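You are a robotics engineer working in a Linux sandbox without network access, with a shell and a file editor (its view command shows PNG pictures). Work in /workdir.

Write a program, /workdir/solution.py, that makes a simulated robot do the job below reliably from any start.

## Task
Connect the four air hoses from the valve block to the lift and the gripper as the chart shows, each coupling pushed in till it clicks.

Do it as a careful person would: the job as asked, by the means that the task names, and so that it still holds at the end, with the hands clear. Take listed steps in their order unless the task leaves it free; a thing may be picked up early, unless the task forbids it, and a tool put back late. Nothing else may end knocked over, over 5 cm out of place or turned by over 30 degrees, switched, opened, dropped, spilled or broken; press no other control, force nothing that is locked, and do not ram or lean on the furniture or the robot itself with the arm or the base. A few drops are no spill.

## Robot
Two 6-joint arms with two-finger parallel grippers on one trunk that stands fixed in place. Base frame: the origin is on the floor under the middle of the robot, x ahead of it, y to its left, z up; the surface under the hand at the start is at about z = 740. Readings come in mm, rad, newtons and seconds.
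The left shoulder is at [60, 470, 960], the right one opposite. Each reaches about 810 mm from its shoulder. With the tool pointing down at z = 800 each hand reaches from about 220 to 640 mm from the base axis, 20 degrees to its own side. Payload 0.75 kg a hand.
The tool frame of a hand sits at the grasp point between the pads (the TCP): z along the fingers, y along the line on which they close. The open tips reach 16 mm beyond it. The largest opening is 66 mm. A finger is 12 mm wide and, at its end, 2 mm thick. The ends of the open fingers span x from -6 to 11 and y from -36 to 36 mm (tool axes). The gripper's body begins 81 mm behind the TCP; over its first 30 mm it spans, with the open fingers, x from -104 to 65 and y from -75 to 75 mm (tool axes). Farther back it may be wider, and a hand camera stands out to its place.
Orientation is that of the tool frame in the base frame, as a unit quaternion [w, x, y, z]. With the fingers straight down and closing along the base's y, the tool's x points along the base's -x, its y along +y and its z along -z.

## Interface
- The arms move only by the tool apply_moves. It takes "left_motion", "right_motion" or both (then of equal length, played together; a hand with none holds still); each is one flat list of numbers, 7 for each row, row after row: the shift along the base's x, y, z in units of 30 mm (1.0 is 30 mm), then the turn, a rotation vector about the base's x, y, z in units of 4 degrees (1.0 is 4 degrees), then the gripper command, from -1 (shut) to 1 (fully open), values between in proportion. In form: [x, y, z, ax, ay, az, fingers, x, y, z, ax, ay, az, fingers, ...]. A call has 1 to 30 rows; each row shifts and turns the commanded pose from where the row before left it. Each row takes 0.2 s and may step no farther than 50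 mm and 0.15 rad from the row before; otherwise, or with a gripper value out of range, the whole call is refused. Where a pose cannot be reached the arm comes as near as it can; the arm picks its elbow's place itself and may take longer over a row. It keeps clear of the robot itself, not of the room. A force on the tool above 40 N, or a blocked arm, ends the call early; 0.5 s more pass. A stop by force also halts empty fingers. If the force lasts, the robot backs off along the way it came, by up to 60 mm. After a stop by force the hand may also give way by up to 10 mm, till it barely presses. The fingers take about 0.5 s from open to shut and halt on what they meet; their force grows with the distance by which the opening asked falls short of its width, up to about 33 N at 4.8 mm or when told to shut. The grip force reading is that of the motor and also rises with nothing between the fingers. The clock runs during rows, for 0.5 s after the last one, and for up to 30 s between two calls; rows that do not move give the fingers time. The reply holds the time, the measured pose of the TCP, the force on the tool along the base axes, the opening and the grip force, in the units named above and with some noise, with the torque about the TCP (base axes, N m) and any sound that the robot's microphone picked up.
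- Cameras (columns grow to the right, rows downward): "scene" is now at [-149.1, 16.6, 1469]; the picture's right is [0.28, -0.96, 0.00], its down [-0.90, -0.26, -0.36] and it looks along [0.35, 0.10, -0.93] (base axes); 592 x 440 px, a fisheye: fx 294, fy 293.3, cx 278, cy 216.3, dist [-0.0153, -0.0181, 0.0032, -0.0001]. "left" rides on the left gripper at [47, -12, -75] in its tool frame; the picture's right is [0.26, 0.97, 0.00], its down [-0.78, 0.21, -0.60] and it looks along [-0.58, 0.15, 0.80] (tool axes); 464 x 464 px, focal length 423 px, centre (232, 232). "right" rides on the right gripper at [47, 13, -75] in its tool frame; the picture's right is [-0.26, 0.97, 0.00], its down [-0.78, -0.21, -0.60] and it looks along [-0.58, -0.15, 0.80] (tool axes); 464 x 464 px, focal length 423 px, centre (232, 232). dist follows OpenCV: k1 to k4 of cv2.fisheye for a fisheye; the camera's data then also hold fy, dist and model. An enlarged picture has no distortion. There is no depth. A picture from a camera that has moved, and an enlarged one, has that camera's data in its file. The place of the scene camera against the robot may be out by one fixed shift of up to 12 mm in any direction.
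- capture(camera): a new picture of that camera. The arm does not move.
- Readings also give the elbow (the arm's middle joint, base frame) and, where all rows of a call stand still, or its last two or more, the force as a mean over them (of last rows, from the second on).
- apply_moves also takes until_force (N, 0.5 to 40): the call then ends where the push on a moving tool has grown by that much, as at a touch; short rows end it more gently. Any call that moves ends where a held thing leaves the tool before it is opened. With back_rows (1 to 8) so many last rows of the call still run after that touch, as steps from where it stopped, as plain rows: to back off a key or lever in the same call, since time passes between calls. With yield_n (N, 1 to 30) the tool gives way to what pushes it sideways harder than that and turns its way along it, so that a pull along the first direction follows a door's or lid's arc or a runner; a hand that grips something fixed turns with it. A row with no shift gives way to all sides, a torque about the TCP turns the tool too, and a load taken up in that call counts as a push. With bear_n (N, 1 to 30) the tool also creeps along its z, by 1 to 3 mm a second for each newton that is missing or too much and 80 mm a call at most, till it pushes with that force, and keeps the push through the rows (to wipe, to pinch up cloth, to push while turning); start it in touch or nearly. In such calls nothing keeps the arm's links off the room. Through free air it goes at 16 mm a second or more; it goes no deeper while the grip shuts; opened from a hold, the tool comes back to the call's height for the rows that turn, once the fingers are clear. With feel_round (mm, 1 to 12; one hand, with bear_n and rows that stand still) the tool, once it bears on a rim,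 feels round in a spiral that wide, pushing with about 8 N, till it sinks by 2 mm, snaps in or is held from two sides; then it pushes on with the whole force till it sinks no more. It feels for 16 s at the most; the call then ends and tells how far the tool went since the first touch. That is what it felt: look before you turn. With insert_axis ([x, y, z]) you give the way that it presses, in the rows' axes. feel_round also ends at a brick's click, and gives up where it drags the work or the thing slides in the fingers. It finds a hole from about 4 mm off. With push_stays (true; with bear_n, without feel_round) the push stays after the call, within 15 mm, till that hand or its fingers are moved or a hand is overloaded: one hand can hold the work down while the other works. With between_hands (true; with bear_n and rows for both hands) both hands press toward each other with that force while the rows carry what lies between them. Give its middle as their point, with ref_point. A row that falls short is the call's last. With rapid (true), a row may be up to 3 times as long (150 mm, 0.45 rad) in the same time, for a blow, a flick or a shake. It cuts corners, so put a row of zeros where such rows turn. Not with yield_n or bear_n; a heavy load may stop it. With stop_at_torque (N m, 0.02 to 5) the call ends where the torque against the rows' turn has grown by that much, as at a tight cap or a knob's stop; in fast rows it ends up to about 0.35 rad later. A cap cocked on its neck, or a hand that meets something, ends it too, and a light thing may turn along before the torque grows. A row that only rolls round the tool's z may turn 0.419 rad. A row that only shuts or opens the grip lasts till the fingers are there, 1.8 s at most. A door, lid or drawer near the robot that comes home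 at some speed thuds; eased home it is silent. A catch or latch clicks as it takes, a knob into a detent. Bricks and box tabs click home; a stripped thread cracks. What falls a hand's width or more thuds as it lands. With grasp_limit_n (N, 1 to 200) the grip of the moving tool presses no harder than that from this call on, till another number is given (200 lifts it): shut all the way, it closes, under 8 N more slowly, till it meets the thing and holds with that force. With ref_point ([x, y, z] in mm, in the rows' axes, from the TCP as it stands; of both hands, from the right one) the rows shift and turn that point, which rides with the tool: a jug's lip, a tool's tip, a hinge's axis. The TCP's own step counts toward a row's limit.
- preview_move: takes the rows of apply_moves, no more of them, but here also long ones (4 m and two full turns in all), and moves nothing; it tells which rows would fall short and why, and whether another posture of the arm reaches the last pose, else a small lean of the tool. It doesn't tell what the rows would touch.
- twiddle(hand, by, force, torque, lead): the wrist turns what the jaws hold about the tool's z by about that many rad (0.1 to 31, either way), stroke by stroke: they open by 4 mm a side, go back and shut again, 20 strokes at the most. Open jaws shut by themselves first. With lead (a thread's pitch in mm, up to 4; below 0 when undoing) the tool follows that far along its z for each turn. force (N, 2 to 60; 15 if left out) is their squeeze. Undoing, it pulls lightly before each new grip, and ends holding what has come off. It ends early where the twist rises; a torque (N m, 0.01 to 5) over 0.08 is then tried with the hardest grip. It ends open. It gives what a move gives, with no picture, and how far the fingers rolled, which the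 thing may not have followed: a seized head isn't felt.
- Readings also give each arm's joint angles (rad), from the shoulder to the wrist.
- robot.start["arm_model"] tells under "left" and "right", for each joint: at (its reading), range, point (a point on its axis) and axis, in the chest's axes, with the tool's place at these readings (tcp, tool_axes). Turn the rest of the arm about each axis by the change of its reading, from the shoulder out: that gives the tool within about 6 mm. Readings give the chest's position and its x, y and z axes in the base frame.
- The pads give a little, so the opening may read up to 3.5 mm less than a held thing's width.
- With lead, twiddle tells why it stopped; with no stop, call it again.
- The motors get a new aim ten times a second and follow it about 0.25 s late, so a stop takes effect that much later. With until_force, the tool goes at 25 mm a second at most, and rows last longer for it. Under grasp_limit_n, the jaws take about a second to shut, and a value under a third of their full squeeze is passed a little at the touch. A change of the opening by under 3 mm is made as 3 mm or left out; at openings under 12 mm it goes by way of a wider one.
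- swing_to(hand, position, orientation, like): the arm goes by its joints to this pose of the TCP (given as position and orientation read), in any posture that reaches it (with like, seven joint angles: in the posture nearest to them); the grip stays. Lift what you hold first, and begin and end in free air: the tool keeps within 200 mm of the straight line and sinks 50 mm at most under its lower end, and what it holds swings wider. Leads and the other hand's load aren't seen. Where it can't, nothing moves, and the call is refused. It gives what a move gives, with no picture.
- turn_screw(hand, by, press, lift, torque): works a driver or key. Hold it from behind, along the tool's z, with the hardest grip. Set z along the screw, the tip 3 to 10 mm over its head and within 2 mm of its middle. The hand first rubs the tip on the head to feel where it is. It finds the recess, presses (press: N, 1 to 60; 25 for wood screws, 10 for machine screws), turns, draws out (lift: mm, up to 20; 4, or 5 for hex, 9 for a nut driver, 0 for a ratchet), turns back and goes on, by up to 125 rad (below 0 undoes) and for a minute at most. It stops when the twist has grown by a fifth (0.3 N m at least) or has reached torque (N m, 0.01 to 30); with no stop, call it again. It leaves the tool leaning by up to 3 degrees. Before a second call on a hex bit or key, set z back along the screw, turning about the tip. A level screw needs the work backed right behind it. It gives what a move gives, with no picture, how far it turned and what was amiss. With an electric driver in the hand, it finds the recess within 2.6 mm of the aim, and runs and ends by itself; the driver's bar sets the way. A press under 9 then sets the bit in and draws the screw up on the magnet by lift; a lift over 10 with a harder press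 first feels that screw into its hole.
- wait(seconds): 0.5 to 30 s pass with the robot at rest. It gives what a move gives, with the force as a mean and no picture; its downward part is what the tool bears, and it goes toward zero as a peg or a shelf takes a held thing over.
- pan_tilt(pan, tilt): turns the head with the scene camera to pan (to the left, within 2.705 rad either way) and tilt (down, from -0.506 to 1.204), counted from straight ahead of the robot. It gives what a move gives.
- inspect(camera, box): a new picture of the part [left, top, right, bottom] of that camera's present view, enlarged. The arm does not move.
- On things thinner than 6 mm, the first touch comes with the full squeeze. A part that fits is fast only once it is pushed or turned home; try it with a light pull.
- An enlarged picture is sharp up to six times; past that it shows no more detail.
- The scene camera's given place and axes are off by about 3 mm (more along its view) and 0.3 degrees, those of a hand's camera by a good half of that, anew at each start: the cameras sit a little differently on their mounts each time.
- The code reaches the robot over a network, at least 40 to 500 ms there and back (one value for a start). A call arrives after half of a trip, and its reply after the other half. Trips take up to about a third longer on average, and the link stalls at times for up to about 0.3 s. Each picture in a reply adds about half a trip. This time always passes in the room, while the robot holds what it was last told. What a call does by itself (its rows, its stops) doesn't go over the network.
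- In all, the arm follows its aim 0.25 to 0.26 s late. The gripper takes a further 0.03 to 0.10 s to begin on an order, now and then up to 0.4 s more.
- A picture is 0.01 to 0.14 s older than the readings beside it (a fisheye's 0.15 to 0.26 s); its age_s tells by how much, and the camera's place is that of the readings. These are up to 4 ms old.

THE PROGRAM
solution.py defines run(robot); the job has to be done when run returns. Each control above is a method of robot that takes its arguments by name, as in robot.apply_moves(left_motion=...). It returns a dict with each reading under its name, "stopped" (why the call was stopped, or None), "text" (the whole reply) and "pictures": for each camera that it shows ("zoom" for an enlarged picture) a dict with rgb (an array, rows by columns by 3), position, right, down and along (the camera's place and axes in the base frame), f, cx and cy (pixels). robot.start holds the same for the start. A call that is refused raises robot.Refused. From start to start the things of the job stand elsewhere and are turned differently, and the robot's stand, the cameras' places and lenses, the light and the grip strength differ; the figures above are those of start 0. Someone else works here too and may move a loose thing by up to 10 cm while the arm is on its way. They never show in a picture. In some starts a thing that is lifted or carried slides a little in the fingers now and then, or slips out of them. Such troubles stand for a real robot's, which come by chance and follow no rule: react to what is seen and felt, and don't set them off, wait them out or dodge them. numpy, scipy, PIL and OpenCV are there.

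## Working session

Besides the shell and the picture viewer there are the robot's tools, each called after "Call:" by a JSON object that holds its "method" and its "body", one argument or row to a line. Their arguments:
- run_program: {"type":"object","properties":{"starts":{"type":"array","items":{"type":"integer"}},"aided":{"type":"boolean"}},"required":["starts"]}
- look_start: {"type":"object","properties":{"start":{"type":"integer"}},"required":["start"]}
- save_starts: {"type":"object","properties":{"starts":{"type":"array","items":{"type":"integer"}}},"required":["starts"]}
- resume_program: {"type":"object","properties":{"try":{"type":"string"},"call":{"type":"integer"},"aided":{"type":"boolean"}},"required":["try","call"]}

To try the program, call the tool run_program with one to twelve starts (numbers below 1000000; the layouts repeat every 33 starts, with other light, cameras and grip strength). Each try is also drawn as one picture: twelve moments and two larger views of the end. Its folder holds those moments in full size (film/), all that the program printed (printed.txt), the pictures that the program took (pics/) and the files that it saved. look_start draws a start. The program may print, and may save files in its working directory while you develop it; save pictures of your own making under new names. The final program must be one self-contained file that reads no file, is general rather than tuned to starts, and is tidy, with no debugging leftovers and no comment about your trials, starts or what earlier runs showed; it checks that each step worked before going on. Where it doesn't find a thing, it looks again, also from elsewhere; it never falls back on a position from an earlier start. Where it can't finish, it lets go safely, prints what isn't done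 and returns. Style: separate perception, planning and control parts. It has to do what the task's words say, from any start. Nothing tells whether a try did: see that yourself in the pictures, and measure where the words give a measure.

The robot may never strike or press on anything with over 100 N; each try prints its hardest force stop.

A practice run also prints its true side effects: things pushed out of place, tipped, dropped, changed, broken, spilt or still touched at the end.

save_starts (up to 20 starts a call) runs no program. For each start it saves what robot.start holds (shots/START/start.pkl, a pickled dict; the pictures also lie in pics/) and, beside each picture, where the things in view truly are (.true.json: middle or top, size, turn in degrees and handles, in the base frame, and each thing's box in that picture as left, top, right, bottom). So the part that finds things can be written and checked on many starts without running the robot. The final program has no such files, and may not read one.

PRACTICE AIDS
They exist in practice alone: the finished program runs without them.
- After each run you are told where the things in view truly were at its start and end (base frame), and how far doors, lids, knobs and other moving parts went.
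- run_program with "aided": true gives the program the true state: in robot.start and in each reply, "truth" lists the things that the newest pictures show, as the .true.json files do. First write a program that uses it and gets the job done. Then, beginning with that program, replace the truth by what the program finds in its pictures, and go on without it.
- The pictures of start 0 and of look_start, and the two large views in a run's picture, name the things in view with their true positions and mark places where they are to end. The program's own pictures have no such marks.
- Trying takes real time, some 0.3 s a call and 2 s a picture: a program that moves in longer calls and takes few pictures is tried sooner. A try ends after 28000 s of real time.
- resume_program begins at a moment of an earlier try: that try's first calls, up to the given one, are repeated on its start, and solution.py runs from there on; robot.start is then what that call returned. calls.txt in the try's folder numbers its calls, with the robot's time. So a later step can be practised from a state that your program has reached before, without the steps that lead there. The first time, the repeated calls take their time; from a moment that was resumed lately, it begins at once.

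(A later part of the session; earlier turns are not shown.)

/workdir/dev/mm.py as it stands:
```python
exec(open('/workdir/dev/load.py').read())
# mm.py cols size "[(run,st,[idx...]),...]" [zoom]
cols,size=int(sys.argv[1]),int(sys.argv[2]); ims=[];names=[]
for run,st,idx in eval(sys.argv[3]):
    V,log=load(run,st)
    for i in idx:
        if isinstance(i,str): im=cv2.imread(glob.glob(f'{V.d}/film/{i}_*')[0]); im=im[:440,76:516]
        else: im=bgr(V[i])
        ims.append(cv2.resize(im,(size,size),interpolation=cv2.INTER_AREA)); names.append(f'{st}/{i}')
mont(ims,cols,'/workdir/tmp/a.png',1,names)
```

```bash
cd /workdir; sed -n 89,215p runs/032_start245/trace.txt | sed 's/  */ /g' | cut -c1-150
```

```text
 157 385.1 p55 plug left (valve 2) -0.68
 162 403.0 p55 settle 3 miss[-1.4 0.6 -1.6] trim[ -2.5 -1.3 -1.5 8.3 -0.1 -13.9] way[ 1. 1. -1. -1. 1. 1.]
 163 403.0 p56 check_hold left -> C[ 4.5 -0.9 13.1][0.88 0. 0.47] tilt27.8 along1.4 tip[28.3 -0.8 25.7]
 164 403.0 p57 find_socket V56 [ 488.1 -116.6 798.3] -> ([ 486.2 -117.3 798.9] ) [-1.9 -0.7 0.6]
 167 411.7 p57 settle 3 miss[ 0. 0.6 -0.1] trim[ -2.9 -3.3 1.5 7. -0.2 -10.7] way[ 1. 1. -1. -1. 1. 1.]
 168 413.5 p57 creep left 3 -> None miss[ 0.4 -0.1 1.9]
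 168 413.5 p57 feel_begin
 169 415.2 p57 bear 4 d[ 0.7 -0.2 -2. ] rot[-0.1 0. -0.1] F[ 1. -0. 4.] gap12.4 clk2 
 170 416.8 p57 bear 8 d[ 1. -0.1 -4.8] rot[-0.1 0.1 -0.1] F[-0. 1. 9.] gap12.4 clk2 
 170 416.8 p57 feel_for_bore True
 171 418.4 p57 bear 11 d[ 1.2 0.1 -7.9] rot[0.2 0.2 0.1] F[ 0. -0. 10.] gap12.4 clk2 
 172 420.1 p57 bear 14 d[ 1.3 -0.2 -8.9] rot[ 0. 0. -0.] F[-1. 2. 15.] gap12.4 clk2 
 173 421.7 p57 bear 17 d[ 1.7 -0.7 -9.9] rot[-0. 0.1 0.1] F[-2. 4. 18.] gap12.4 clk2 
 174 423.3 p57 bear 20 d[ 1.8 -0.1 -11.4] rot[-0. 0.1 0.1] F[ 1. -1. 19.] gap12.4 clk2 
 175 425.0 p57 bear 4 d[ 1.3 -0.4 -11.5] rot[-0.1 0.1 0.2] F[-1. 1. 5.] gap12.4 clk2 
 176 425.0 p58 check_hold left -> C[ 4.2 -0.9 13. ][0.88 0. 0.47] tilt28.2 along1.7 tip[28. -0.9 25.7]
 177 427.4 p58 bear 18 d[ 1.7 -0.2 -11.1] rot[-0.1 -0.2 0.1] F[ 2. -3. 15.] gap12.4 clk2 
 178 429.1 p58 bear 18 d[ 1.4 0.2 -11.1] rot[-0.6 -0.1 -0.1] F[-0. 0. 17.] gap12.4 clk2 
 179 430.7 p58 bear 18 d[ 1.4 -0.4 -11.4] rot[ 0.3 -0.5 -0.1] F[-2. 2. 18.] gap12.4 clk2 
 180 432.6 p58 bear 18 d[ 2. -0.7 -11.5] rot[ 0.3 0.7 -0.1] F[-1. 1. 18.] gap12.4 clk2 
 181 434.2 p58 bear 18 d[ 1.8 -0.3 -11.6] rot[-0.3 0.6 0.1] F[ 1. -1. 17.] gap12.4 clk2 
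 182 435.8 p58 bear 23 d[ 1.5 0.1 -12.1] rot[-0. -0.2 -0.2] F[-1. 2. 23.] gap12.4 clk2 
 183 437.5 p58 bear 23 d[ 0.9 0.7 -12.3] rot[-0.5 0.3 -0.4] F[-0. 2. 22.] gap12.4 clk2 
 184 439.1 p58 bear 23 d[ 0.8 0. -12.7] rot[ 0.4 -0.3 -0. ] F[-4. 5. 26.] gap12.4 clk2 
 185 440.7 p58 bear 23 d[ 1.7 -0.9 -13.1] rot[ 0.4 0.8 -0.4] F[-2. 3. 23.] gap12.4 clk2 
 186 442.4 p58 bear 23 d[ 2.2 -0.2 -13. ] rot[-0.4 0.9 -0.3] F[ 1. -0. 21.] gap12.4 clk2 
 187 444.0 p58 bear 4 d[ 1.9 -0.7 -13.2] rot[-0.1 -0.4 0.1] F[-1. 2. 7.] gap12.4 clk2 
 188 444.0 p59 check_hold left -> C[ 2.7 -0.9 12.1][0.89 0. 0.46] tilt27.5 along3.4 tip[26.6 -0.9 24.5]
 188 444.0 p59 push_home left [ 486.2 -117.3 798.9] -0.68 -> False 
 188 444.0 p59 withdraw left [ 486.2 -117.3 798.9] -0.68
 189 446.4 p59 bear 0 d[ 1.5 -0.7 -11.4] rot[-0.2 -0.2 0.1] F[ 1. -1. 0.] gap12.4 clk2 
 190 448.2 p59 bear -3 d[ 0.8 -0.6 -10.4] rot[-0.1 0.1 0.1] F[ 4. -6. -7.] gap12.4 clk2 
 191 449.8 p59 bear -6 d[ 1.1 -0.8 -6.9] rot[-0.2 -0.3 0.1] F[ 3. -5. -9.] gap12.4 clk2 
 192 451.4 p59 bear -9 d[ 4.2 -5.2 13.5] rot[-1.3 -1.2 -0. ] F[ 0. -1. -3.] gap12.4 clk2 
 193 454.3 p59 stir left C[ 2.7 -0.9 12.1][0.89 0. 0.46] 
 197 469.2 p59 settle 2 miss[ 1.3 1.4 -0.7] trim[-2.2 0.3 -2.2 3.9 0.2 -8. ] way[ 1. 1. -1. -1. 1. 1.]
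 198 469.2 p60 check_hold left -> C[ 2.7 -0.9 12.1][0.89 0. 0.46] tilt27.3 along3.4 tip[26.7 -0.7 24.5]
 199 469.2 p61 find_socket V60 [ 488.1 -116.6 798.3] -> ([ 486.8 -117.3 798.8] ) [-1.3 -0.7 0.5]
 204 482.8 p61 settle 5 miss[0.2 1.2 0.7] trim[ -0.3 0.8 -2.8 19.6 2.7 -20.6] way[ 1. 1. -1. -1. 1. 1.]
 205 484.6 p61 creep left 3 -> None miss[ 0.7 -0.8 5.6]
 205 484.6 p61 feel_begin
 206 486.3 p61 bear 4 d[-2.5 -2.2 -1. ] rot[ 0. -0. -0.2] F[-2. 2. 5.] gap12.4 clk2 
 207 487.9 p61 bear 8 d[-2.2 -2.4 -0.9] rot[-0.2 -0.1 -0.2] F[-2. 3. 10.] gap12.4 clk2 
 208 489.5 p61 bear 11 d[-2.1 -2.5 -0.9] rot[-0.1 -0.1 -0.5] F[-3. 4. 14.] gap12.4 clk2 
 209 491.2 p61 bear 4 d[-2.1 -2.8 -0.9] rot[-0.4 0.1 -0.1] F[-5. 6. 9.] gap12.4 clk2 
 209 491.2 p61 feel_for_bore False
 209 491.2 p61 withdraw left [ 486.3 -117.3 798.9] -0.68
 210 492.8 p61 bear 0 d[-1.7 -2.3 -0.8] rot[-0.2 0.1 -0. ] F[-0. 1. -0.] gap12.4 clk2 
 212 497.7 p61 settle 1 miss[-1.8 -0.7 -1.3] trim[-1.7 -0.3 -1.5 -2.9 1.4 -7. ] way[ 1. 1. -1. -1. 1. 1.]
 213 497.7 p62 check_hold left -> C[ 2.4 -0.9 11.9][0.88 0. 0.47] tilt27.8 along3.7 tip[26.3 -0.8 24.5]
 214 497.7 p63 find_socket V62 [ 488.1 -116.6 798.3] -> ([ 486.2 -117.2 798.8] ) [-1.9 -0.6 0.4]
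 219 511.2 p63 settle 5 miss[ 0.6 1.2 -2.2] trim[ -1.2 -0.8 -4.3 20.8 0.3 -24. ] way[ 1. 1. -1. -1. 1. 1.]
 220 513.1 p63 creep left 3 -> None miss[0.9 0.4 2.2]
 220 513.1 p63 feel_begin
 221 514.7 p63 bear 4 d[ 0.6 0.6 -1. ] rot[-0.2 0.1 0.2] F[-2. 4. 6.] gap12.4 clk2 
 222 516.4 p63 bear 8 d[ 1.2 -0.1 -2.3] rot[-0.1 0.1 0.2] F[0. 0. 8.] gap12.4 clk2 
 223 518.0 p63 bear 11 d[ 1.1 0.2 -7.3] rot[-0. 0.2 0.2] F[ 3. -2. 9.] gap12.4 clk2 
 223 518.0 p63 feel_for_bore True
 224 519.6 p63 bear 11 d[ 1. -0. -8.3] rot[-0.2 0. 0.1] F[-2. 3. 12.] gap12.4 clk2 
 225 521.3 p63 bear 14 d[ 1.4 -0.5 -9.1] rot[-0.3 0.1 0. ] F[-3. 3. 15.] gap12.4 clk2 
 226 522.9 p63 bear 17 d[ 1.3 -0.1 -9.8] rot[-0. 0.2 0.2] F[-1. 1. 17.] gap12.4 clk2 
 227 524.5 p63 bear 20 d[ 1.5 -0.1 -11.1] rot[-0.2 0.6 0.3] F[ 0. -0. 18.] gap12.4 clk2 
 228 526.2 p63 bear 4 d[ 1.3 -0.5 -11.2] rot[0. 0.3 0.2] F[-3. 5. 7.] gap12.4 clk2 
 229 526.2 p64 check_hold left -> C[ 0.9 -0.6 13.8][0.88 0. 0.47] tilt28.1 along4.2 tip[24.7 -0.6 26.5]
 230 528.6 p64 bear 18 d[ 4. -2. -11.] rot[-0.4 -0. -0.1] F[-1. 1. 18.] gap12.4 clk2 
 231 530.3 p64 bear 18 d[ 3.8 -1.5 -11. ] rot[-0.9 0.3 -0.3] F[ 0. 1. 17.] gap12.4 clk2 
 232 531.9 p64 bear 18 d[ 3.8 -2. -11.4] rot[-0.1 -0.3 0.3] F[-3. 3. 19.] gap12.4 clk2 
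 233 533.5 p64 bear 18 d[ 4.6 -2.7 -11.6] rot[ 0.2 0.7 -0.2] F[-1. 2. 19.] gap12.4 clk2 
 234 535.2 p64 bear 18 d[ 4.5 -2.2 -11.4] rot[-0.6 0.4 0.1] F[ 4. -4. 16.] gap12.4 clk2 
 235 536.8 p64 bear 23 d[ 3.9 -1.9 -12.1] rot[-0.6 -0.1 0.2] F[-1. 1. 23.] gap12.4 clk2 
 236 538.5 p64 bear 23 d[ 3.5 -1. -12.5] rot[-0.7 0.2 0.1] F[-1. 2. 22.] gap12.2 clk2 
 237 540.1 p64 bear 23 d[ 3.7 -1.9 -13.5] rot[ 0.2 -0.1 0.2] F[-1. 1. 22.] gap12.1 clk2 
 238 541.7 p64 ! heard: snap
 238 541.7 p64 bear 23 d[ 4.2 -2.3 -16. ] rot[ 0.1 1. -0. ] F[-1. 1. 22.] gap11.0 clk3 
 239 543.4 p64 bear 15 d[ 4.2 -2.4 -15.5] rot[-0.3 0.3 -0.1] F[-5. 6. 19.] gap11.0 clk3 
 240 545.0 p64 bear 1 d[ 3.8 -2.7 -15.4] rot[0.1 0.1 0.3] F[-9. 11. 8.] gap11.0 clk3 
 241 545.0 p65 protrusion V64 blue [ 486.2 -117.2 798.8] -> 1.88 
 241 545.0 p65 push_home left [ 486.2 -117.2 798.8] -0.68 -> False 
 241 545.0 p65 withdraw left [ 486.2 -117.2 798.8] -0.68
 242 547.3 p65 bear 0 d[ 3.9 -2.7 -15.4] rot[-0.1 -0.1 0.4] F[-2. 2. 2.] gap11.0 clk3 
 243 548.9 p65 bear -3 d[ 3.7 -2.4 -14.7] rot[0. 0. 0.1] F[ 5. -8. -9.] gap11.0 clk3 
 244 550.6 p65 bear -6 d[ 4.1 -3.2 -11.9] rot[-0.4 -0.3 0.1] F[ 0. -1. -7.] gap11.0 clk3 
 245 552.2 p65 ! heard: pop
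 245 552.2 p65 bear -9 d[ 5.8 -8. 9.4] rot[-1.4 -1.3 -0.4] F[ 0. -1. -3.] gap11.0 clk3 
 246 555.2 p65 stir left C[ 0.9 -0.6 13.8][0.88 0. 0.47] 
 249 567.8 p65 settle 1 miss[-1. -0. -1.9] trim[-1.5 -2. -1.2 3.3 -1.7 -7.7] way[ 1. 1. -1. -1. 1. 1.]
 250 567.8 p66 check_hold left -> C[-1.6 -0.5 9.4][0.9 0.01 0.44] tilt25.8 along8.4 tip[22.7 -0.3 21.1]
 251 567.8 p67 find_socket V66 [ 488.1 -116.6 798.3] -> ([ 486.2 -117.1 798.8] ) [-1.8 -0.5 0.4]
 252 571.6 p67 settle 1 miss[-0.6 -0. -0.3] trim[ -1.5 -0.7 -6.6 25.5 -0.5 -29. ] way[ 1. 1. -1. -1. 1. 1.]
 253 573.4 p67 creep left 3 -> None miss[1.2 0.2 0.8]
 253 573.4 p67 feel_begin
 254 575.1 p67 bear 4 d[ 0.3 0.3 -3.7] rot[-0. 0.3 0.2] F[-4. 7. 7.] gap11.0 clk3 
 255 576.7 p67 bear 8 d[ 0.7 0.4 -7.6] rot[0.2 0.3 0.2] F[-3. 4. 9.] gap11.0 clk3 
 255 576.7 p67 feel_for_bore True
 256 578.3 p67 bear 11 d[ 1. 0.3 -9.2] rot[ 0.2 0.1 -0.1] F[-7. 9. 16.] gap11.0 clk3 
 257 580.0 p67 bear 14 d[ 1.3 0.2 -9.5] rot[-0. 0.5 0.3] F[-9. 12. 20.] gap11.0 clk3 
 258 581.6 p67 bear 17 d[ 1.7 -0.2 -9.8] rot[-0.1 0.3 0.3] F[-10. 14. 23.] gap11.0 clk3 
 259 583.3 p67 bear 20 d[ 2. -0.2 -10. ] rot[-0.2 0.2 0.1] F[-9. 11. 24.] gap11.0 clk3 
 260 584.9 p67 bear 4 d[ 1.6 -0.5 -10.1] rot[-0.3 0.1 0.1] F[-7. 8. 10.] gap11.0 clk3 
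 261 584.9 p68 check_hold left -> C[-1.9 -0.8 9.3][0.93 0.01 0.38] tilt22.1 along8.4 tip[23.1 -0.6 19.5]
 262 587.4 p68 bear 18 d[ 0.3 0.6 -11.7] rot[-0.2 1. -0.2] F[-3. 5. 19.] gap11.0 clk3 
 263 589.1 p68 bear 18 d[ 0.4 0.9 -11.6] rot[-0.4 0.8 -0.2] F[ 1. -1. 17.] gap11.0 clk3 
 264 590.7 p68 bear 18 d[ 0.3 0.3 -11.7] rot[-0.2 0.3 0.4] F[-4. 5. 20.] gap11.0 clk3 
 265 592.4 p68 bear 18 d[ 0.5 0. -12.1] rot[-0.1 1.1 -0.2] F[-5. 8. 21.] gap11.0 clk3 
 266 594.0 p68 bear 18 d[ 0.6 0.2 -11.9] rot[-0.2 1. 0.1] F[-2. 4. 20.] gap11.0 clk3 
 267 595.6 p68 bear 23 d[ 0.9 0.2 -11.8] rot[-0.4 0.2 0.1] F[-3. 5. 26.] gap11.0 clk3 
 268 597.3 p68 bear 23 d[ 0.7 0.5 -12.1] rot[-0.6 0.5 -0.2] F[-3. 5. 25.] gap11.2 clk3 
 269 598.9 p68 ! heard: snap
 269 598.9 p68 bear 23 d[ 0.6 0.1 -12.4] rot[0.1 0.1 0.1] F[-5. 6. 26.] gap11.2 clk4 
 270 600.5 p68 bear 15 d[ 0.7 -0.3 -12.4] rot[-0.1 1. 0.2] F[-9. 13. 21.] gap11.2 clk4 
 271 602.2 p68 bear 1 d[ 0.4 -0.6 -12.1] rot[-0.1 0.4 0.4] F[-7. 10. 7.] gap11.2 clk4 
 272 602.2 p69 protrusion V68 blue [ 486.2 -117.2 798.8] -> 3.81 
 272 602.2 p69 push_home left [ 486.2 -117.2 798.8] -0.68 -> False 
 272 602.2 p69 withdraw left [ 486.2 -117.2 798.8] -0.68
 273 604.5 p69 bear 0 d[ 0.5 -0.5 -12. ] rot[-0.3 0.3 0.5] F[-4. 4. 1.] gap11.2 clk4 
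 274 606.1 p69 bear -3 d[ 0.6 -0.6 -11.6] rot[-0.3 -0.1 0.3] F[ 3. -4. -7.] gap11.2 clk4 
 275 607.8 p69 bear -6 d[ 0.5 -0.5 -11.4] rot[-0.1 -0. 0.1] F[ 3. -5. -11.] gap11.0 clk4 
 276 609.4 p69 bear -9 d[ 0.8 -0.6 -10.5] rot[-0.2 -0.3 0.2] F[ 3. -4. -12.] gap11.0 clk4 
 277 611.0 p69 bear -3 d[ 0.8 -0.4 -10.3] rot[-0.3 -0.3 0.2] F[ 5. -7. -8.] gap11.0 clk4 
 278 612.7 p69 bear -12 d[ 0.8 -0.6 -6.3] rot[-0.3 -0.8 0.5] F[ -1. 1. -10.] gap11.0 clk4 
 279 614.3 p69 ! heard: pop
 279 614.3 p69 bear -6 d[ 2.5 -3.6 9.3] rot[-1.2 -1.3 0.3] F[ 1. -2. -4.] gap11.0 clk4 
 280 616.9 p69 stir left C[-1.9 -0.8 9.3][0.93 0.01 0.38] 
 283 628.3 p69 settle 1 miss[-0.2 0.5 -2.1] trim[-0.9 -3.8 0.2 2. -4.6 -6.2] way[ 1. 1. -1. -1. 1. 1.]
 284 628.3 p70 check_hold left -> C[-2.4 -0.7 9.9][0.93 0.01 0.37] tilt21.6 along8.6 tip[22.8 -0.5 19.9]
 285 628.3 p71 find_socket V70 [ 488.1 -116.6 798.3] -> ([ 492.2 -120.5 800.4] ) [ 4.1 -3.9 2.1]
 288 637.0 p71 settle 3 miss[0.3 0.1 1.1] trim[ -1.3 -4.6 0.5 9.2 -2.6 -14.5] way[ 1. 1. -1. -1. 1. 1.]
```

```bash
cd /workdir; python3 dev/mm.py 4 380 "[(32,245,[55,56,57,58,63,64,67,68,69,70,71,72])]"; ls runs/032_start245/film
```

```text
00_0s.png
01_59s.png
02_125s.png
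03_181s.png
04_295s.png
05_467s.png
06_711s.png
07_926s.png
08_1139s.png
09_1330s.png
10_1637s.png
11_2002s.png
```

View /workdir/tmp/a.png

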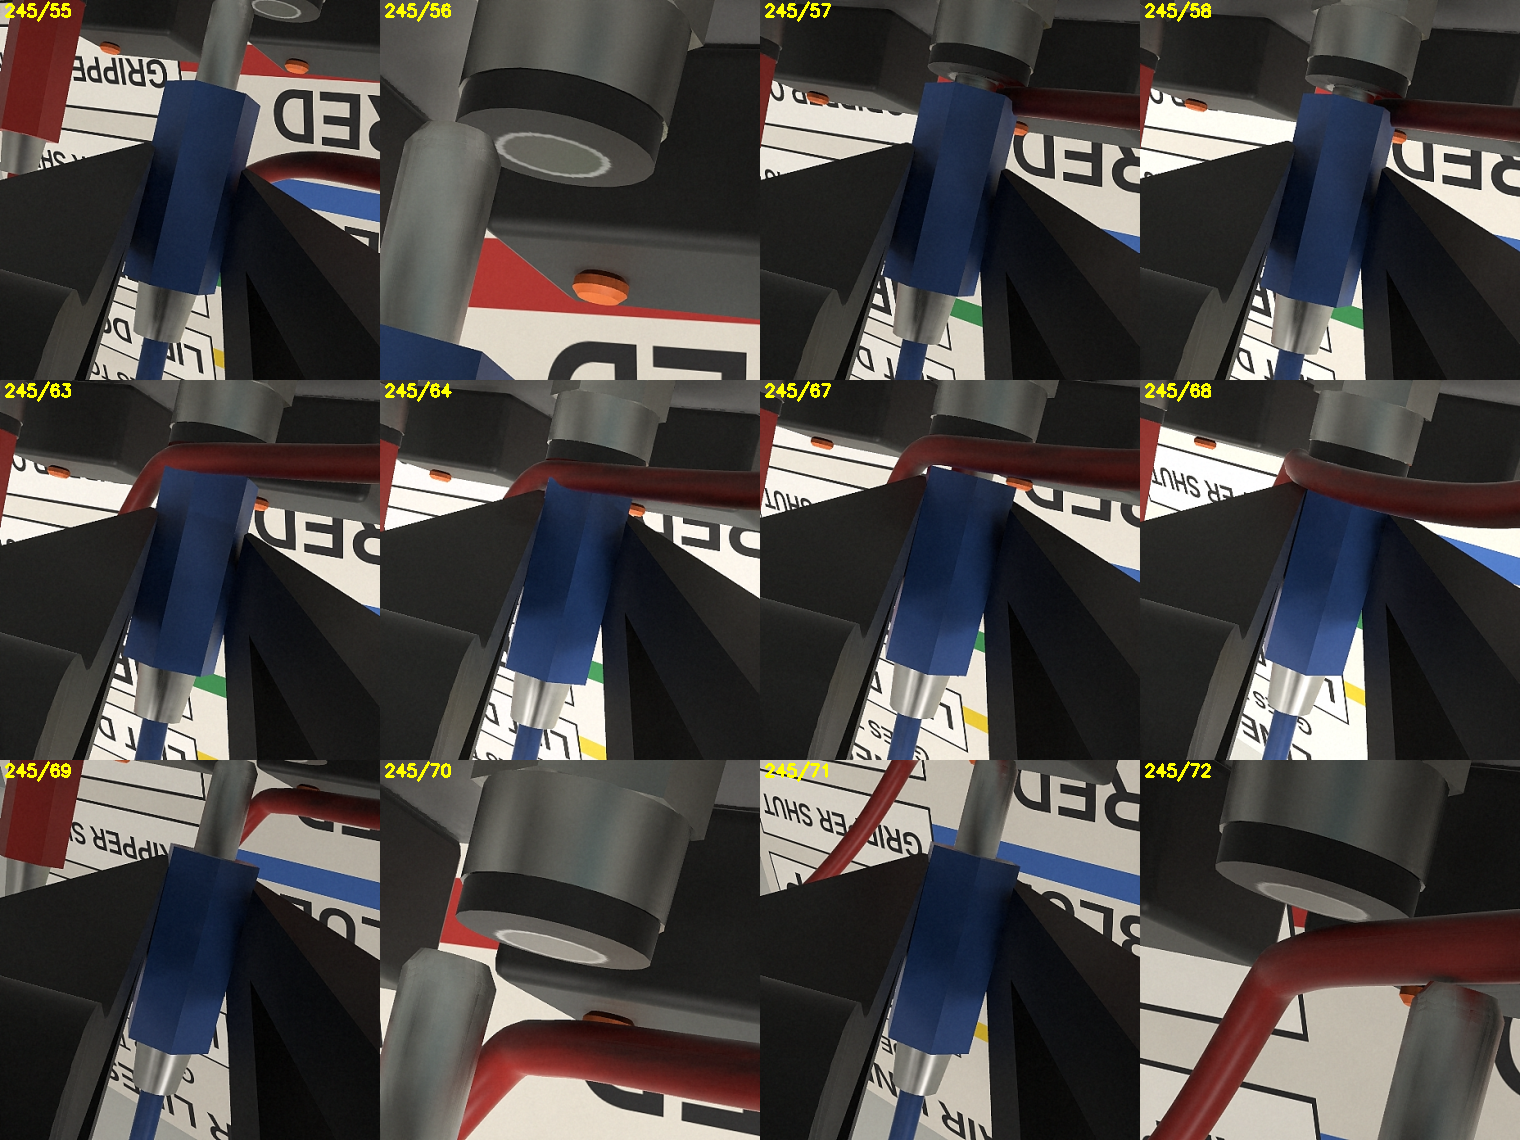

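View /workdir/runs/032_start245/film/05_467s.png

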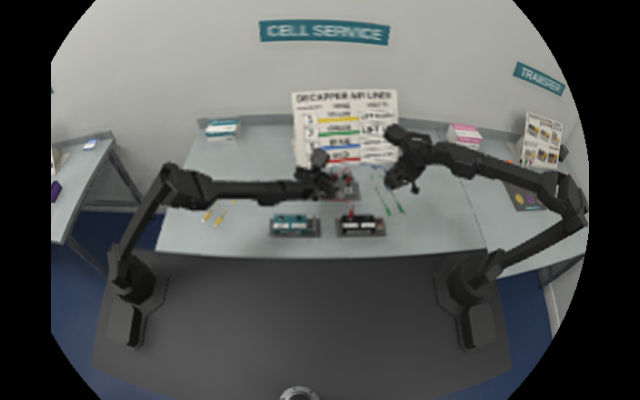

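```bash
cd /workdir; cat src/e_plan.py
```

```text
# ======================================================================================
# Planning: obstacles
# ======================================================================================

ROBOT_STAND = Box(np.array([-120.0, 0.0, 533.0]), np.eye(3), [300, 700, 300])
FINGERTIP = np.array([4.5, 0.0, 16.0])
ARCH_HEIGHT = 160.0                 # of plugged hoses over the bench
TRAVEL_HEIGHT = 210.0               # of the TCP over the bench
CLEAR_HEIGHT = 265.0                # of the TCP over the bench; no plugged hose reaches so high
HOVER_HEIGHT = 125.0                # of a nipple over its socket
SLACK = 50.0                        # left in a hose whose two ends are carried apart
RELEASE_OPENING = 26.0
MOST_FOLD = 2.55                    # of the elbow; beyond it the hand may meet its own arm
MOST_ACROSS = 1.3                   # of the first joint; beyond it the arm reaches round behind the other hand
PLUG_TILTS = np.array([35, 28, 21]) * DEG
OTHER_TILTS = np.array([45, 10, -10, -30, 65, 85, -55]) * DEG
HOSE_TILTS = np.array([0, 25, -25]) * DEG
HOPELESS = 100.0                    # the cost of what can't be done


class Setback(Exception):
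    """A step didn't work; the job goes on from whatever state that left."""


def shortfall(value, wanted):
    return max(0.0, 1 - value / wanted)


@functools.lru_cache(None)
def hand_spheres(hand, opening):
    """Spheres (x, y, z, radius) that enclose a hand, in the tool's frame."""
    finger = [((1, 8), 2, 13, 3), ((-2, 8), 4.5, 5, 4.5), ((-4, 9), 7.5, -5, 7), ((-8, 10), 11, -18, 9),
              ((-12, 14), 15, -33, 11), ((-17, 1, 19), 18, -50, 12)]
    side = SIDE[hand]
    return np.array([(x, s * (opening / 2 + y), z, r) for xs, y, z, r in finger for x in xs for s in (1, -1)]
                    + [(x, y, -85, 19) for x in (-13, 13) for y in range(-60, 61, 30)]
                    + [(52, -12 * side, -80, 15), (-92, 10 * side, -113, 22), (-62, 8 * side, -118, 22),
                       (0, 0, -125, 34), (0, 0, -160, 36), (0, 0, -200, 40)], float)


def spheres_apart(a, b):
    return (norm(a[..., :, None, :3] - b[..., None, :, :3]) - a[..., :, None, 3] - b[..., None, :, 3]).min(axis=(-1, -2))


class Room:
    """Boxes and spheres that the arms keep off."""

    def __init__(self, boxes, spheres=np.zeros((0, 4))):
        self.boxes, self.spheres = boxes, spheres
        self.middles, self.axes, self.halves = (np.array(part, float) for part in zip(*boxes))

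    @classmethod
    def around(cls, bench, things=()):
        return cls([Box(np.array([0, 0, bench - 502]), np.eye(3), [2000, 2000, 500]), ROBOT_STAND, *things])

    def with_boxes(self, boxes):
        return Room([*self.boxes, *boxes], self.spheres)

    def with_spheres(self, spheres):
        return Room(self.boxes, np.vstack([self.spheres, spheres]))

    def with_couplings_in(self, sockets):
        return self.with_boxes(Box(socket + 28 * UP, np.eye(3), [8, 8, 28]) for socket in sockets)

    def with_hoses_at(self, sockets, bench):
        return self.with_boxes(Box(np.r_[socket[:2], bench], np.eye(3), [90, 110, ARCH_HEIGHT]) for socket in sockets)

    def with_hose_over(self, place):
        return self.with_boxes([Box(place + 200 * UP, np.eye(3), [3, 3, 135])])

    def with_bench_under(self, coupling):
        """For a coupling that is seen a little too low: it can't lie in the bench."""
        bench, *others = self.boxes
        underside = coupling.middle[2] - (HOSE_RADIUS if coupling.lead else HEX_RADIUS) - 1
        return Room([bench._replace(middle=min(bench.middle[2], underside - bench.half[2]) * UP), *others], self.spheres)

    def distance(self, points):
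        beyond = np.abs(np.einsum("...bi,bij->...bj", points[..., None, :] - self.middles, self.axes)) - self.halves
        to_boxes = norm(np.maximum(beyond, 0)) + np.minimum(beyond.max(axis=-1), 0)
        to_spheres = norm(points[..., None, :] - self.spheres[:, :3]) - self.spheres[:, 3]
        return np.concatenate([to_boxes, to_spheres], axis=-1).min(axis=-1)

    def gaps(self, spheres):
        return self.distance(spheres[..., :3]) - spheres[..., 3]

    def ease(self, spheres):
        """The smallest gap in radii, so that fingertips may come closer than the wrist."""
        return np.min(self.gaps(spheres) / spheres[..., 3])


# ======================================================================================
# Planning: grasps, insertions and routes
# ======================================================================================

class Grasp(namedtuple("Grasp", "hand coupling inward tilt flip opening depth cost", defaults=(1, 32, 6, 0))):
    """The fingers cross a coupling in direction `inward`, to `depth` beyond its axis, leaning toward the nipple by `tilt`."""

    def pose(self):
        axis, sine, cosine = self.coupling.axis, math.sin(self.tilt), math.cos(self.tilt)
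        inward = unit(self.inward - axis * (axis @ self.inward))
        z, x = cosine * inward + sine * axis, self.flip * (cosine * axis - sine * inward)
        axes = np.array([x, np.cross(z, x), z]).T
        return self.coupling.along(1 + 4 * sine) + (self.depth - 5.5 * abs(sine)) * inward - axes @ FINGERTIP, axes

    def approach(self):
        return unit(self.inward + self.pose()[1][:, 2])

    def swept(self):
        """Points beside the coupling over which the fingers pass as they shut."""
        _, closing, ahead = self.pose()[1].T
        middles = [*self.coupling.along([-6, 1, 8]), *(self.coupling.middle - back * ahead for back in (12, 24))]
        return np.array([middle + side * y * closing
                         for middle in middles for y in np.arange(9, self.opening / 2 + 4, 2) for side in (1, -1)])

    def brushes(self, course):
        """Whether the hand touches a farther part of the traced hose."""
        (position, axes), spheres = self.pose(), hand_spheres(self.hand, self.opening)
        points = (course[norm(course - self.coupling.middle) > 45] - position) @ axes
        return np.any(norm(points[:, None] - spheres[:, :3]) < spheres[:, 3] + 5)


def cheapest(grasps):
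    return min(filter(None, grasps), key=lambda grasp: grasp.cost, default=None)


def ideal_hold(tilt):
    """A coupling in the tool's frame after a grasp that went as planned."""
    coupling = Coupling(np.zeros(3), direction(0))
    return coupling.seen_from(*Grasp(None, coupling, -UP, tilt).pose())


def pluggable(held):
    """Whether a coupling held like this can be pushed home without the fingers meeting the socket."""
    return (held is not None and not held.lead and 12 * DEG < np.arctan2(held.axis[2], held.axis[0]) < 50 * DEG
            and -8 < (FINGERTIP - held.middle) @ held.axis < 9.5)


def tether(holds):
    """How far apart the ends of a hose may be carried when it is held like this."""
    return HOSE_LENGTH - SLACK - sum(HOSE_LENGTH - held.rest for held in holds.values())


def upright_pose(held, heading, tip):
    """The tool's pose that stands the held coupling upright with its nipple at `tip`."""
    axes = tool_axes(heading, 55 * DEG)
    axes = turn_between(axes @ held.axis, -UP) @ axes
    return tip - axes @ held.tip, axes


class Planner:
    """Chooses postures and paths; it moves nothing."""

    BULGES = [np.array([swing, -back, fold, 0, 0, 0]) for swing, back, fold in
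              [(0, 0, 0), (0, 0.15, 0), (0, 0.3, 0.3), (0, 0.3, 0), (0, -0.2, -0.4), (0.25, 0.1, 0), (-0.25, 0.1, 0),
               (0, 0.5, 0), (0, 0.6, 0.5), (0, 0.3, -0.3), (0.5, 0.3, 0.4), (0.8, 0.2, 0.5)]]

    def __init__(self, kinematics, mounts):
        self.kinematics, self.mounts = kinematics, mounts
        self.bench, self.room = BENCH_Z, Room.around(BENCH_Z + 100)
        self.airspace = self.room       # the room with the arches of the plugged hoses in it

    def spheres(self, hand, q, opening=12, held=None):
        elbow, wrist, tcp, axes, _ = self.kinematics[hand].chain(q)
        local = hand_spheres(hand, round(opening))
        if held is not None:
            local = np.vstack([local, [*held.along(20), 9]])
        forearm = np.c_[np.linspace(wrist, elbow, 7)[1:], np.full(6, 35)]
        return np.vstack([np.c_[tcp + local[:, :3] @ axes.T, local[:, 3]], forearm])

    def line(self, hand, q, shift, swivel=np.zeros(3)):
        """Postures from q on along a straight line, as far as the arm can follow it; `swivel` turns the tool on the way."""
        path, count = [q], int(max(norm(shift) / 10, norm(swivel) / 0.08)) + 1
        while len(path) <= count and (q := self.kinematics[hand].shifted(q, shift / count, swivel / count)) is not None:
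            path.append(q)
        return path

    def way_out(self, hand, q, shift=np.zeros(3), height=TRAVEL_HEIGHT):
        """Postures that first move the tool by `shift` and then straight up to this height over the bench."""
        path = self.line(hand, q, shift)
        rise = self.bench + height - self.kinematics[hand].pose(path[-1])[0][2]
        return path + self.line(hand, path[-1], max(rise, 0) * UP)[1:]

    def giving_way(self, hand, q, pull, lean, room):
        """Postures that slacken a hose caught on the hand and then tip the hand to this lean, as far as there is room."""
        def free_part(path):
            return path[:1] + list(itertools.takewhile(
                lambda posture: room.ease(self.spheres(hand, posture, RELEASE_OPENING)) > 0.6, path[1:]))

        ahead = self.kinematics[hand].pose(q)[1][:, 2]
        path = free_part(self.line(hand, q, pull * [70, 70, 20]))
        swivel = turn_vector(turn_between(ahead, tool_axes(heading_of(ahead), lean)[:, 2]))
        return path + free_part(self.line(hand, path[-1], np.zeros(3), swivel))

    def parked(self, hand):
        side = SIDE[hand]
        return self.kinematics[hand].solve(np.array([300, 520 * side, 1020]), tool_axes(-70 * DEG * side, 10 * DEG))

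    def viewpoints(self, hand, target, distance, attitudes, room):
        """Postures that show the target to a hand's camera, each from a new direction.

        An attitude is the tool's heading, from the arm's own direction outward, and its lean, in degrees."""
        kinematics, (place, mount) = self.kinematics[hand], self.mounts[hand]
        sights = []
        for swing, lean in attitudes:
            axes = tool_axes(heading_of(target - kinematics.shoulder) + SIDE[hand] * swing * DEG, lean * DEG)
            sight = axes @ mount @ unit([0, -0.08, 1])
            local = hand_spheres(hand, 66)
            for far in distance + np.arange(0, 200, 10):
                middles = target - far * sight + (local[:, :3] - place) @ axes.T
                if middles[:, 2].min() > self.bench + 135 and np.min(self.airspace.distance(middles) - local[:, 3]) > 30:
                    break
            q = kinematics.solve(target - far * sight - axes @ place, axes)
            if q is None or q[2] > MOST_FOLD or any(sight @ earlier > np.cos(22 * DEG) for earlier in sights):
                continue
            in_view = room.distance(target - np.arange(60, far, 10)[:, None] * sight).min() > 4
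            if in_view and room.gaps(self.spheres(hand, q, 66)).min() > 30:
                sights.append(sight)
                yield q

    def insertion(self, hand, held, socket, room, only=None):
        """(cost, heading) of the best way to push the held coupling into the socket; or of one heading `only`."""
        kinematics, stand, best = self.kinematics[hand], Room([ROBOT_STAND]), (HOPELESS, None)
        if not pluggable(held):
            return best
        straight = heading_of(socket - kinematics.shoulder)
        for heading in straight + np.arange(-70, 71, 5) * DEG if only is None else [only]:
            position, axes = upright_pose(held, heading, socket - NIPPLE_LENGTH * UP)
            postures = [kinematics.solve(position + shift, axes, 0.05)
                        for shift in (0, -50 * axes[:, 2], 60 * UP, (HOVER_HEIGHT + NIPPLE_LENGTH) * UP)]
            if any(q is None for q in postures) or np.ptp([q[3] for q in postures]) > 1.5:
                continue
            spheres = np.array([self.spheres(hand, q, RELEASE_OPENING) for q in postures])
            # The command for a push lies well below the hand; it has to be off the robot's stand and within reach.
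            ease = min(room.ease(spheres), stand.ease(spheres[0] - [0, 0, 35, 0]))
            leeway = min(kinematics.leeway(q) for q in postures)
            if ease > 0.2 and (only is not None or kinematics.high[1] - postures[0][1] > 0.11):
                cost = abs(heading - straight) + 6 * shortfall(ease, 1.2) ** 2 + 6 * shortfall(leeway, 0.35) ** 2
                best = min(best, (cost, heading))
        return best

    def stir(self, hand, held, q):
        """A small level round from posture q and back, which lets a hose slip out from under the held coupling."""
        postures = [self.kinematics[hand].shifted(q, 15 * direction(angle)) for angle in np.arange(0, 360, 60) * DEG]
        return [p for p in postures if p is not None and self.room.ease(self.spheres(hand, p, held=held)) > 0.2] + [q]

    def pairing(self, holds, sockets):
        """The best share-out of the sockets, as (cost, hand, port, heading) for each, the easiest first.

        `holds` gives, for each hand, the ways in which it does or could hold a coupling."""
        def step(hand, port):
            room = self.room.with_couplings_in(socket for other, socket in sockets.items() if other != port)
            cost, heading = min((self.insertion(hand, held, sockets[port], room) for held in holds[hand]),
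                                key=lambda option: option[0])
            return cost, hand, port, heading

        plans = [sorted(map(step, hands, sockets)) for hands in itertools.permutations(holds, len(sockets))]
        return min(plans, key=lambda plan: sum(cost for cost, *_ in plan))

    def prospects(self, hands, sockets, other_holds):
        """What plugging would cost after a grasp, for each hand, tilt and flip."""
        costs = {key: 2 * HOPELESS for key in itertools.product(hands, [*PLUG_TILTS, *OTHER_TILTS], (1, -1))}
        for hand, (rank, tilt) in itertools.product(hands, enumerate(PLUG_TILTS)):
            holds = {hand: [ideal_hold(tilt)]} | ({OTHER[hand]: other_holds} if len(sockets) > 1 else {})
            steps = self.pairing(holds, sockets)
            costs[hand, tilt, 1] = 0.7 * rank + sum(cost if whose == hand else min(cost, 15) for cost, whose, *_ in steps)
        return costs

    def grasp(self, coupling, prospects, room, penalty):
        """The cheapest grasp on a coupling or a piece of hose, or None."""
        best, room = None, room.with_bench_under(coupling)
        downward = np.cross(coupling.axis, Coupling(coupling.middle, coupling.axis).corner)
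        for (hand, tilt, flip), prospect in sorted(prospects.items(), key=lambda item: item[1]):
            if best and best.cost <= prospect:
                break
            for roll, opening in itertools.product(np.arange(0, 360, 15) * DEG, (32, 22)):
                for depth, extra in ((10, 0), (6, 3), (3, 8)) if coupling.lead else ((6, 0),):
                    grasp = Grasp(hand, coupling, turn(roll * coupling.axis) @ downward, tilt, flip, opening, depth)
                    cost = prospect + extra + (opening < 30) * 2 + self.awkwardness(grasp, room)
                    if cost < (best.cost if best else np.inf):
                        grasp = grasp._replace(cost=cost + penalty(grasp))
                        best = cheapest([best, grasp])
        return best

    def awkwardness(self, grasp, room):
        """A cost for how tight a grasp is, in the room and in the arm's reach."""
        kinematics, (position, axes) = self.kinematics[grasp.hand], grasp.pose()
        q = kinematics.solve(position, axes, 0.1)
        before = None if q is None else kinematics.shifted(q, -45 * grasp.approach(), margin=0.05)
        if before is None:
            return np.inf
        ease = room.ease(np.array([self.spheres(grasp.hand, posture, grasp.opening) for posture in (q, before)]))
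        if ease < 0.3:
            return np.inf
        leeway = min(kinematics.leeway(q), kinematics.leeway(before))
        strain = norm(position - kinematics.shoulder) / 200 + q[4] / 2 + 15 * max(q[0] - MOST_ACROSS, 0)
        return 6 * shortfall(ease, 1.0) ** 2 + 5 * shortfall(leeway, 0.35) ** 2 + strain

    def hose_grasp(self, course, hand_costs, room, penalty, anchor=None):
        """The cheapest grasp on a traced hose, near its free end, or None."""
        grasps = []
        for piece in hose_pieces(course):
            lifted = np.r_[piece.middle[:2], self.bench + TRAVEL_HEIGHT - 10]
            if anchor is None or norm(lifted - anchor) < piece.rest:
                # A steep piece is hard to place from above.
                extra = (piece.lead / 35) ** 2 + 8 * piece.axis[2] ** 2
                prospects = {(hand, tilt, flip): cost + extra + 2 * abs(tilt) - 2 * flip
                             for hand, cost in hand_costs.items() for tilt in HOSE_TILTS for flip in (1, -1)}
                grasps.append(self.grasp(piece, prospects, room, penalty))
        return cheapest(grasps)

    def offers(self, hand, held, anchor):
        """Postures in which a hand holds out its end of a hose, plugged in at `anchor`, to the other hand."""
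        kinematics, other = self.kinematics[hand], self.kinematics[OTHER[hand]]
        options = []
        for x, y, z in itertools.product(range(290, 451, 40), range(-240, 241, 40), (215, 185, 155, 130)):
            place = np.array([x, y, self.bench + z])
            if not 480 < norm(place - other.shoulder) < 700 or norm(place - anchor) > held.rest or self.room.distance(place) < 45:
                continue
            for swing, lean, roll in itertools.product((0, -30), (55, 30, 5), (0, 90, -90, 150, -150)):
                axes = tool_axes(heading_of(place - kinematics.shoulder) + SIDE[hand] * swing * DEG, lean * DEG) @ turn_z(roll * DEG)
                position = place - held.moved(np.zeros(3), axes).on_offer().middle
                there = held.moved(position, axes)
                slack = held.rest - norm(there.tail - anchor)
                q = kinematics.solve(position, axes) if slack > SLACK - 15 and there.axis[2] < 0.5 else None
                if q is None or self.room.gaps(self.spheres(hand, q, RELEASE_OPENING, held)).min() < 25:
                    continue
                # A slack hose, and one that runs toward the other hand, gets in that hand's way.
                toward = unit(level(anchor - place)) @ unit(level(other.shoulder - place))
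                # A free coupling is best taken as it hangs; a hose where it runs straight, since it keeps a bend for long.
                bend = there.axis @ (UP if held.lead else unit(anchor - place))
                options.append((abs(slack - SLACK - 10) / 40 + 4 * max(toward, 0) + 3 * bend + abs(roll) / 150
                                + norm(place - [330, 0, self.bench + 260]) / 60, place, q))
        tried = []
        for _, place, q in sorted(options, key=lambda option: option[0]):
            if all(norm(place - earlier) > 70 for earlier in tried):
                tried.append(place)
                yield q

    def dangling(self, hand, held, place):
        """The posture that lets the hose's free end hang at this place, or as near to it as the arm reaches."""
        kinematics = self.kinematics[hand]
        outward = level(place - kinematics.shoulder)
        for share, lean in itertools.product((1, 0.9, 0.8, 0.7, 0.6, 0.5), (40, 48, 60, 75, 90)):
            axes = tool_axes(heading_of(outward), lean * DEG)
            hanging = held.moved(np.zeros(3), axes).dangling_mate().middle
            q = kinematics.solve(place - (1 - share) * outward - hanging, axes)
            if q is not None:
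                return q
        raise Setback("no way to hold the hose up")

    def rolled(self, hand, q, angle):
        """Posture q with the hand rolled about its fingers, as far as the wrist allows."""
        kinematics = self.kinematics[hand]
        return np.r_[q[:5], np.clip(q[5] + angle, kinematics.low[5] + 0.1, kinematics.high[5] - 0.1)]

    def escort(self, hand, held, socket, busy):
        """The posture in which a hand keeps its end near a socket while the other arm takes the postures `busy`."""
        kinematics, options = self.kinematics[hand], []
        others = np.vstack([self.spheres(OTHER[hand], q) for q in busy])
        for swing, radius, lean in itertools.product((0, 25, -25, 50, -50), (220, 180, 140), (30, 10, 50)):
            place = socket + radius * direction(heading_of(kinematics.shoulder - socket) + swing * DEG) + 185 * UP
            axes = tool_axes(heading_of(socket - place), lean * DEG)
            q = kinematics.solve(place - axes @ held.tail, axes)
            if q is not None:
                spheres = self.spheres(hand, q, held=held)
                room = min(spheres_apart(spheres, others), self.room.gaps(spheres).min(), 60)
                options.append((room - abs(swing) / 10 - abs(lean - 30) / 10 - abs(radius - 180) / 20, q))
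        if not options or max(score for score, _ in options) < 10:
            raise Setback("no room for the second hand")
        return max(options, key=lambda option: option[0])[1]

    def laying(self, hand, held, anchor):
        """The posture that lays the held coupling on a free part of the bench within the hose's reach of `anchor`; or None."""
        steps = np.arange(-240, 241, 30)
        spots = np.array([[anchor[0] + x, anchor[1] + y, self.bench + 10] for x in steps for y in steps
                          if 100 < math.hypot(x, y) < held.rest - 2 * SLACK and anchor[0] + x > 320])
        inward = unit(UP - held.axis * held.axis[2])
        in_tool = np.array([held.axis, inward, np.cross(held.axis, inward)])
        for spot in sorted(spots, key=lambda s: s[0] / 20 - min(self.room.distance(s + [0, 0, 60]), 65)
                           - min(Room(self.room.boxes[2:]).distance(s), 70)):
            for swing in (0, 40, -40, 80, -80, 120, -120):
                lying = Coupling(spot, direction(heading_of(spot - anchor) + swing * DEG))
                axes = np.array([lying.axis, -UP, np.cross(lying.axis, -UP)]).T @ in_tool
                q = self.kinematics[hand].solve(spot - axes @ held.middle, axes)
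                if q is not None and self.room.ease(self.spheres(hand, q, 32)) > 0.8:
                    return q
        return None

    def route(self, starts, goals, openings, holds, anchor=None):
        """Paths for the arms in `goals` that keep off the room and each other and don't stretch the hose.

        `anchor` is the hose's plugged end, if it has one."""
        t = np.linspace(0, 1, 25)[:, None]

        @functools.lru_cache(None)
        def option(hand, index):
            kinematics = self.kinematics[hand]
            path = starts[hand] + t * (goals.get(hand, starts[hand]) - starts[hand])
            path = np.clip(path + (4 * t * (1 - t)) ** 0.7 * self.BULGES[index], kinematics.low, kinematics.high)
            path[1:-1, 2] = np.clip(path[1:-1, 2], kinematics.crank + 0.22, max(MOST_FOLD, *path[[0, -1], 2]))
            spheres = np.array([self.spheres(hand, q, openings[hand], holds.get(hand)) for q in path])
            tails = [holds[hand].moved(*kinematics.pose(q)).tail for q in path] if hand in holds else None
            hoses = min(lack(self.airspace.gaps(spheres).min(axis=1), 20) / 4, 15)
            return path, spheres, max(lack(self.room.gaps(spheres).min(axis=1), 30), hoses), tails

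        def lack(margins, wanted):
            return max(min(wanted, margins[0] - 2, margins[-1] - 2) - margins.min(), 0)

        def trouble(choice):
            (_, left, left_lack, left_tails), (_, right, right_lack, right_tails) = map(option, HANDS, choice)
            ends = [np.array(end) for end in (left_tails, right_tails, anchor) if end is not None]
            stretch = lack(tether(holds) - norm(ends[0] - ends[1]), 0) if len(ends) > 1 else 0
            return max(left_lack, right_lack, lack(spheres_apart(left, right), 35), stretch)

        choices = sorted(itertools.product(*(range(len(self.BULGES) if hand in goals else 1) for hand in HANDS)), key=sum)
        best = next((choice for choice in choices if trouble(choice) == 0), None) or min(choices, key=trouble)
        if trouble(best) > 18:
            raise Setback("no clear way for the arms")
        return {hand: option(hand, index)[0] for hand, index in zip(HANDS, best) if hand in goals}
```

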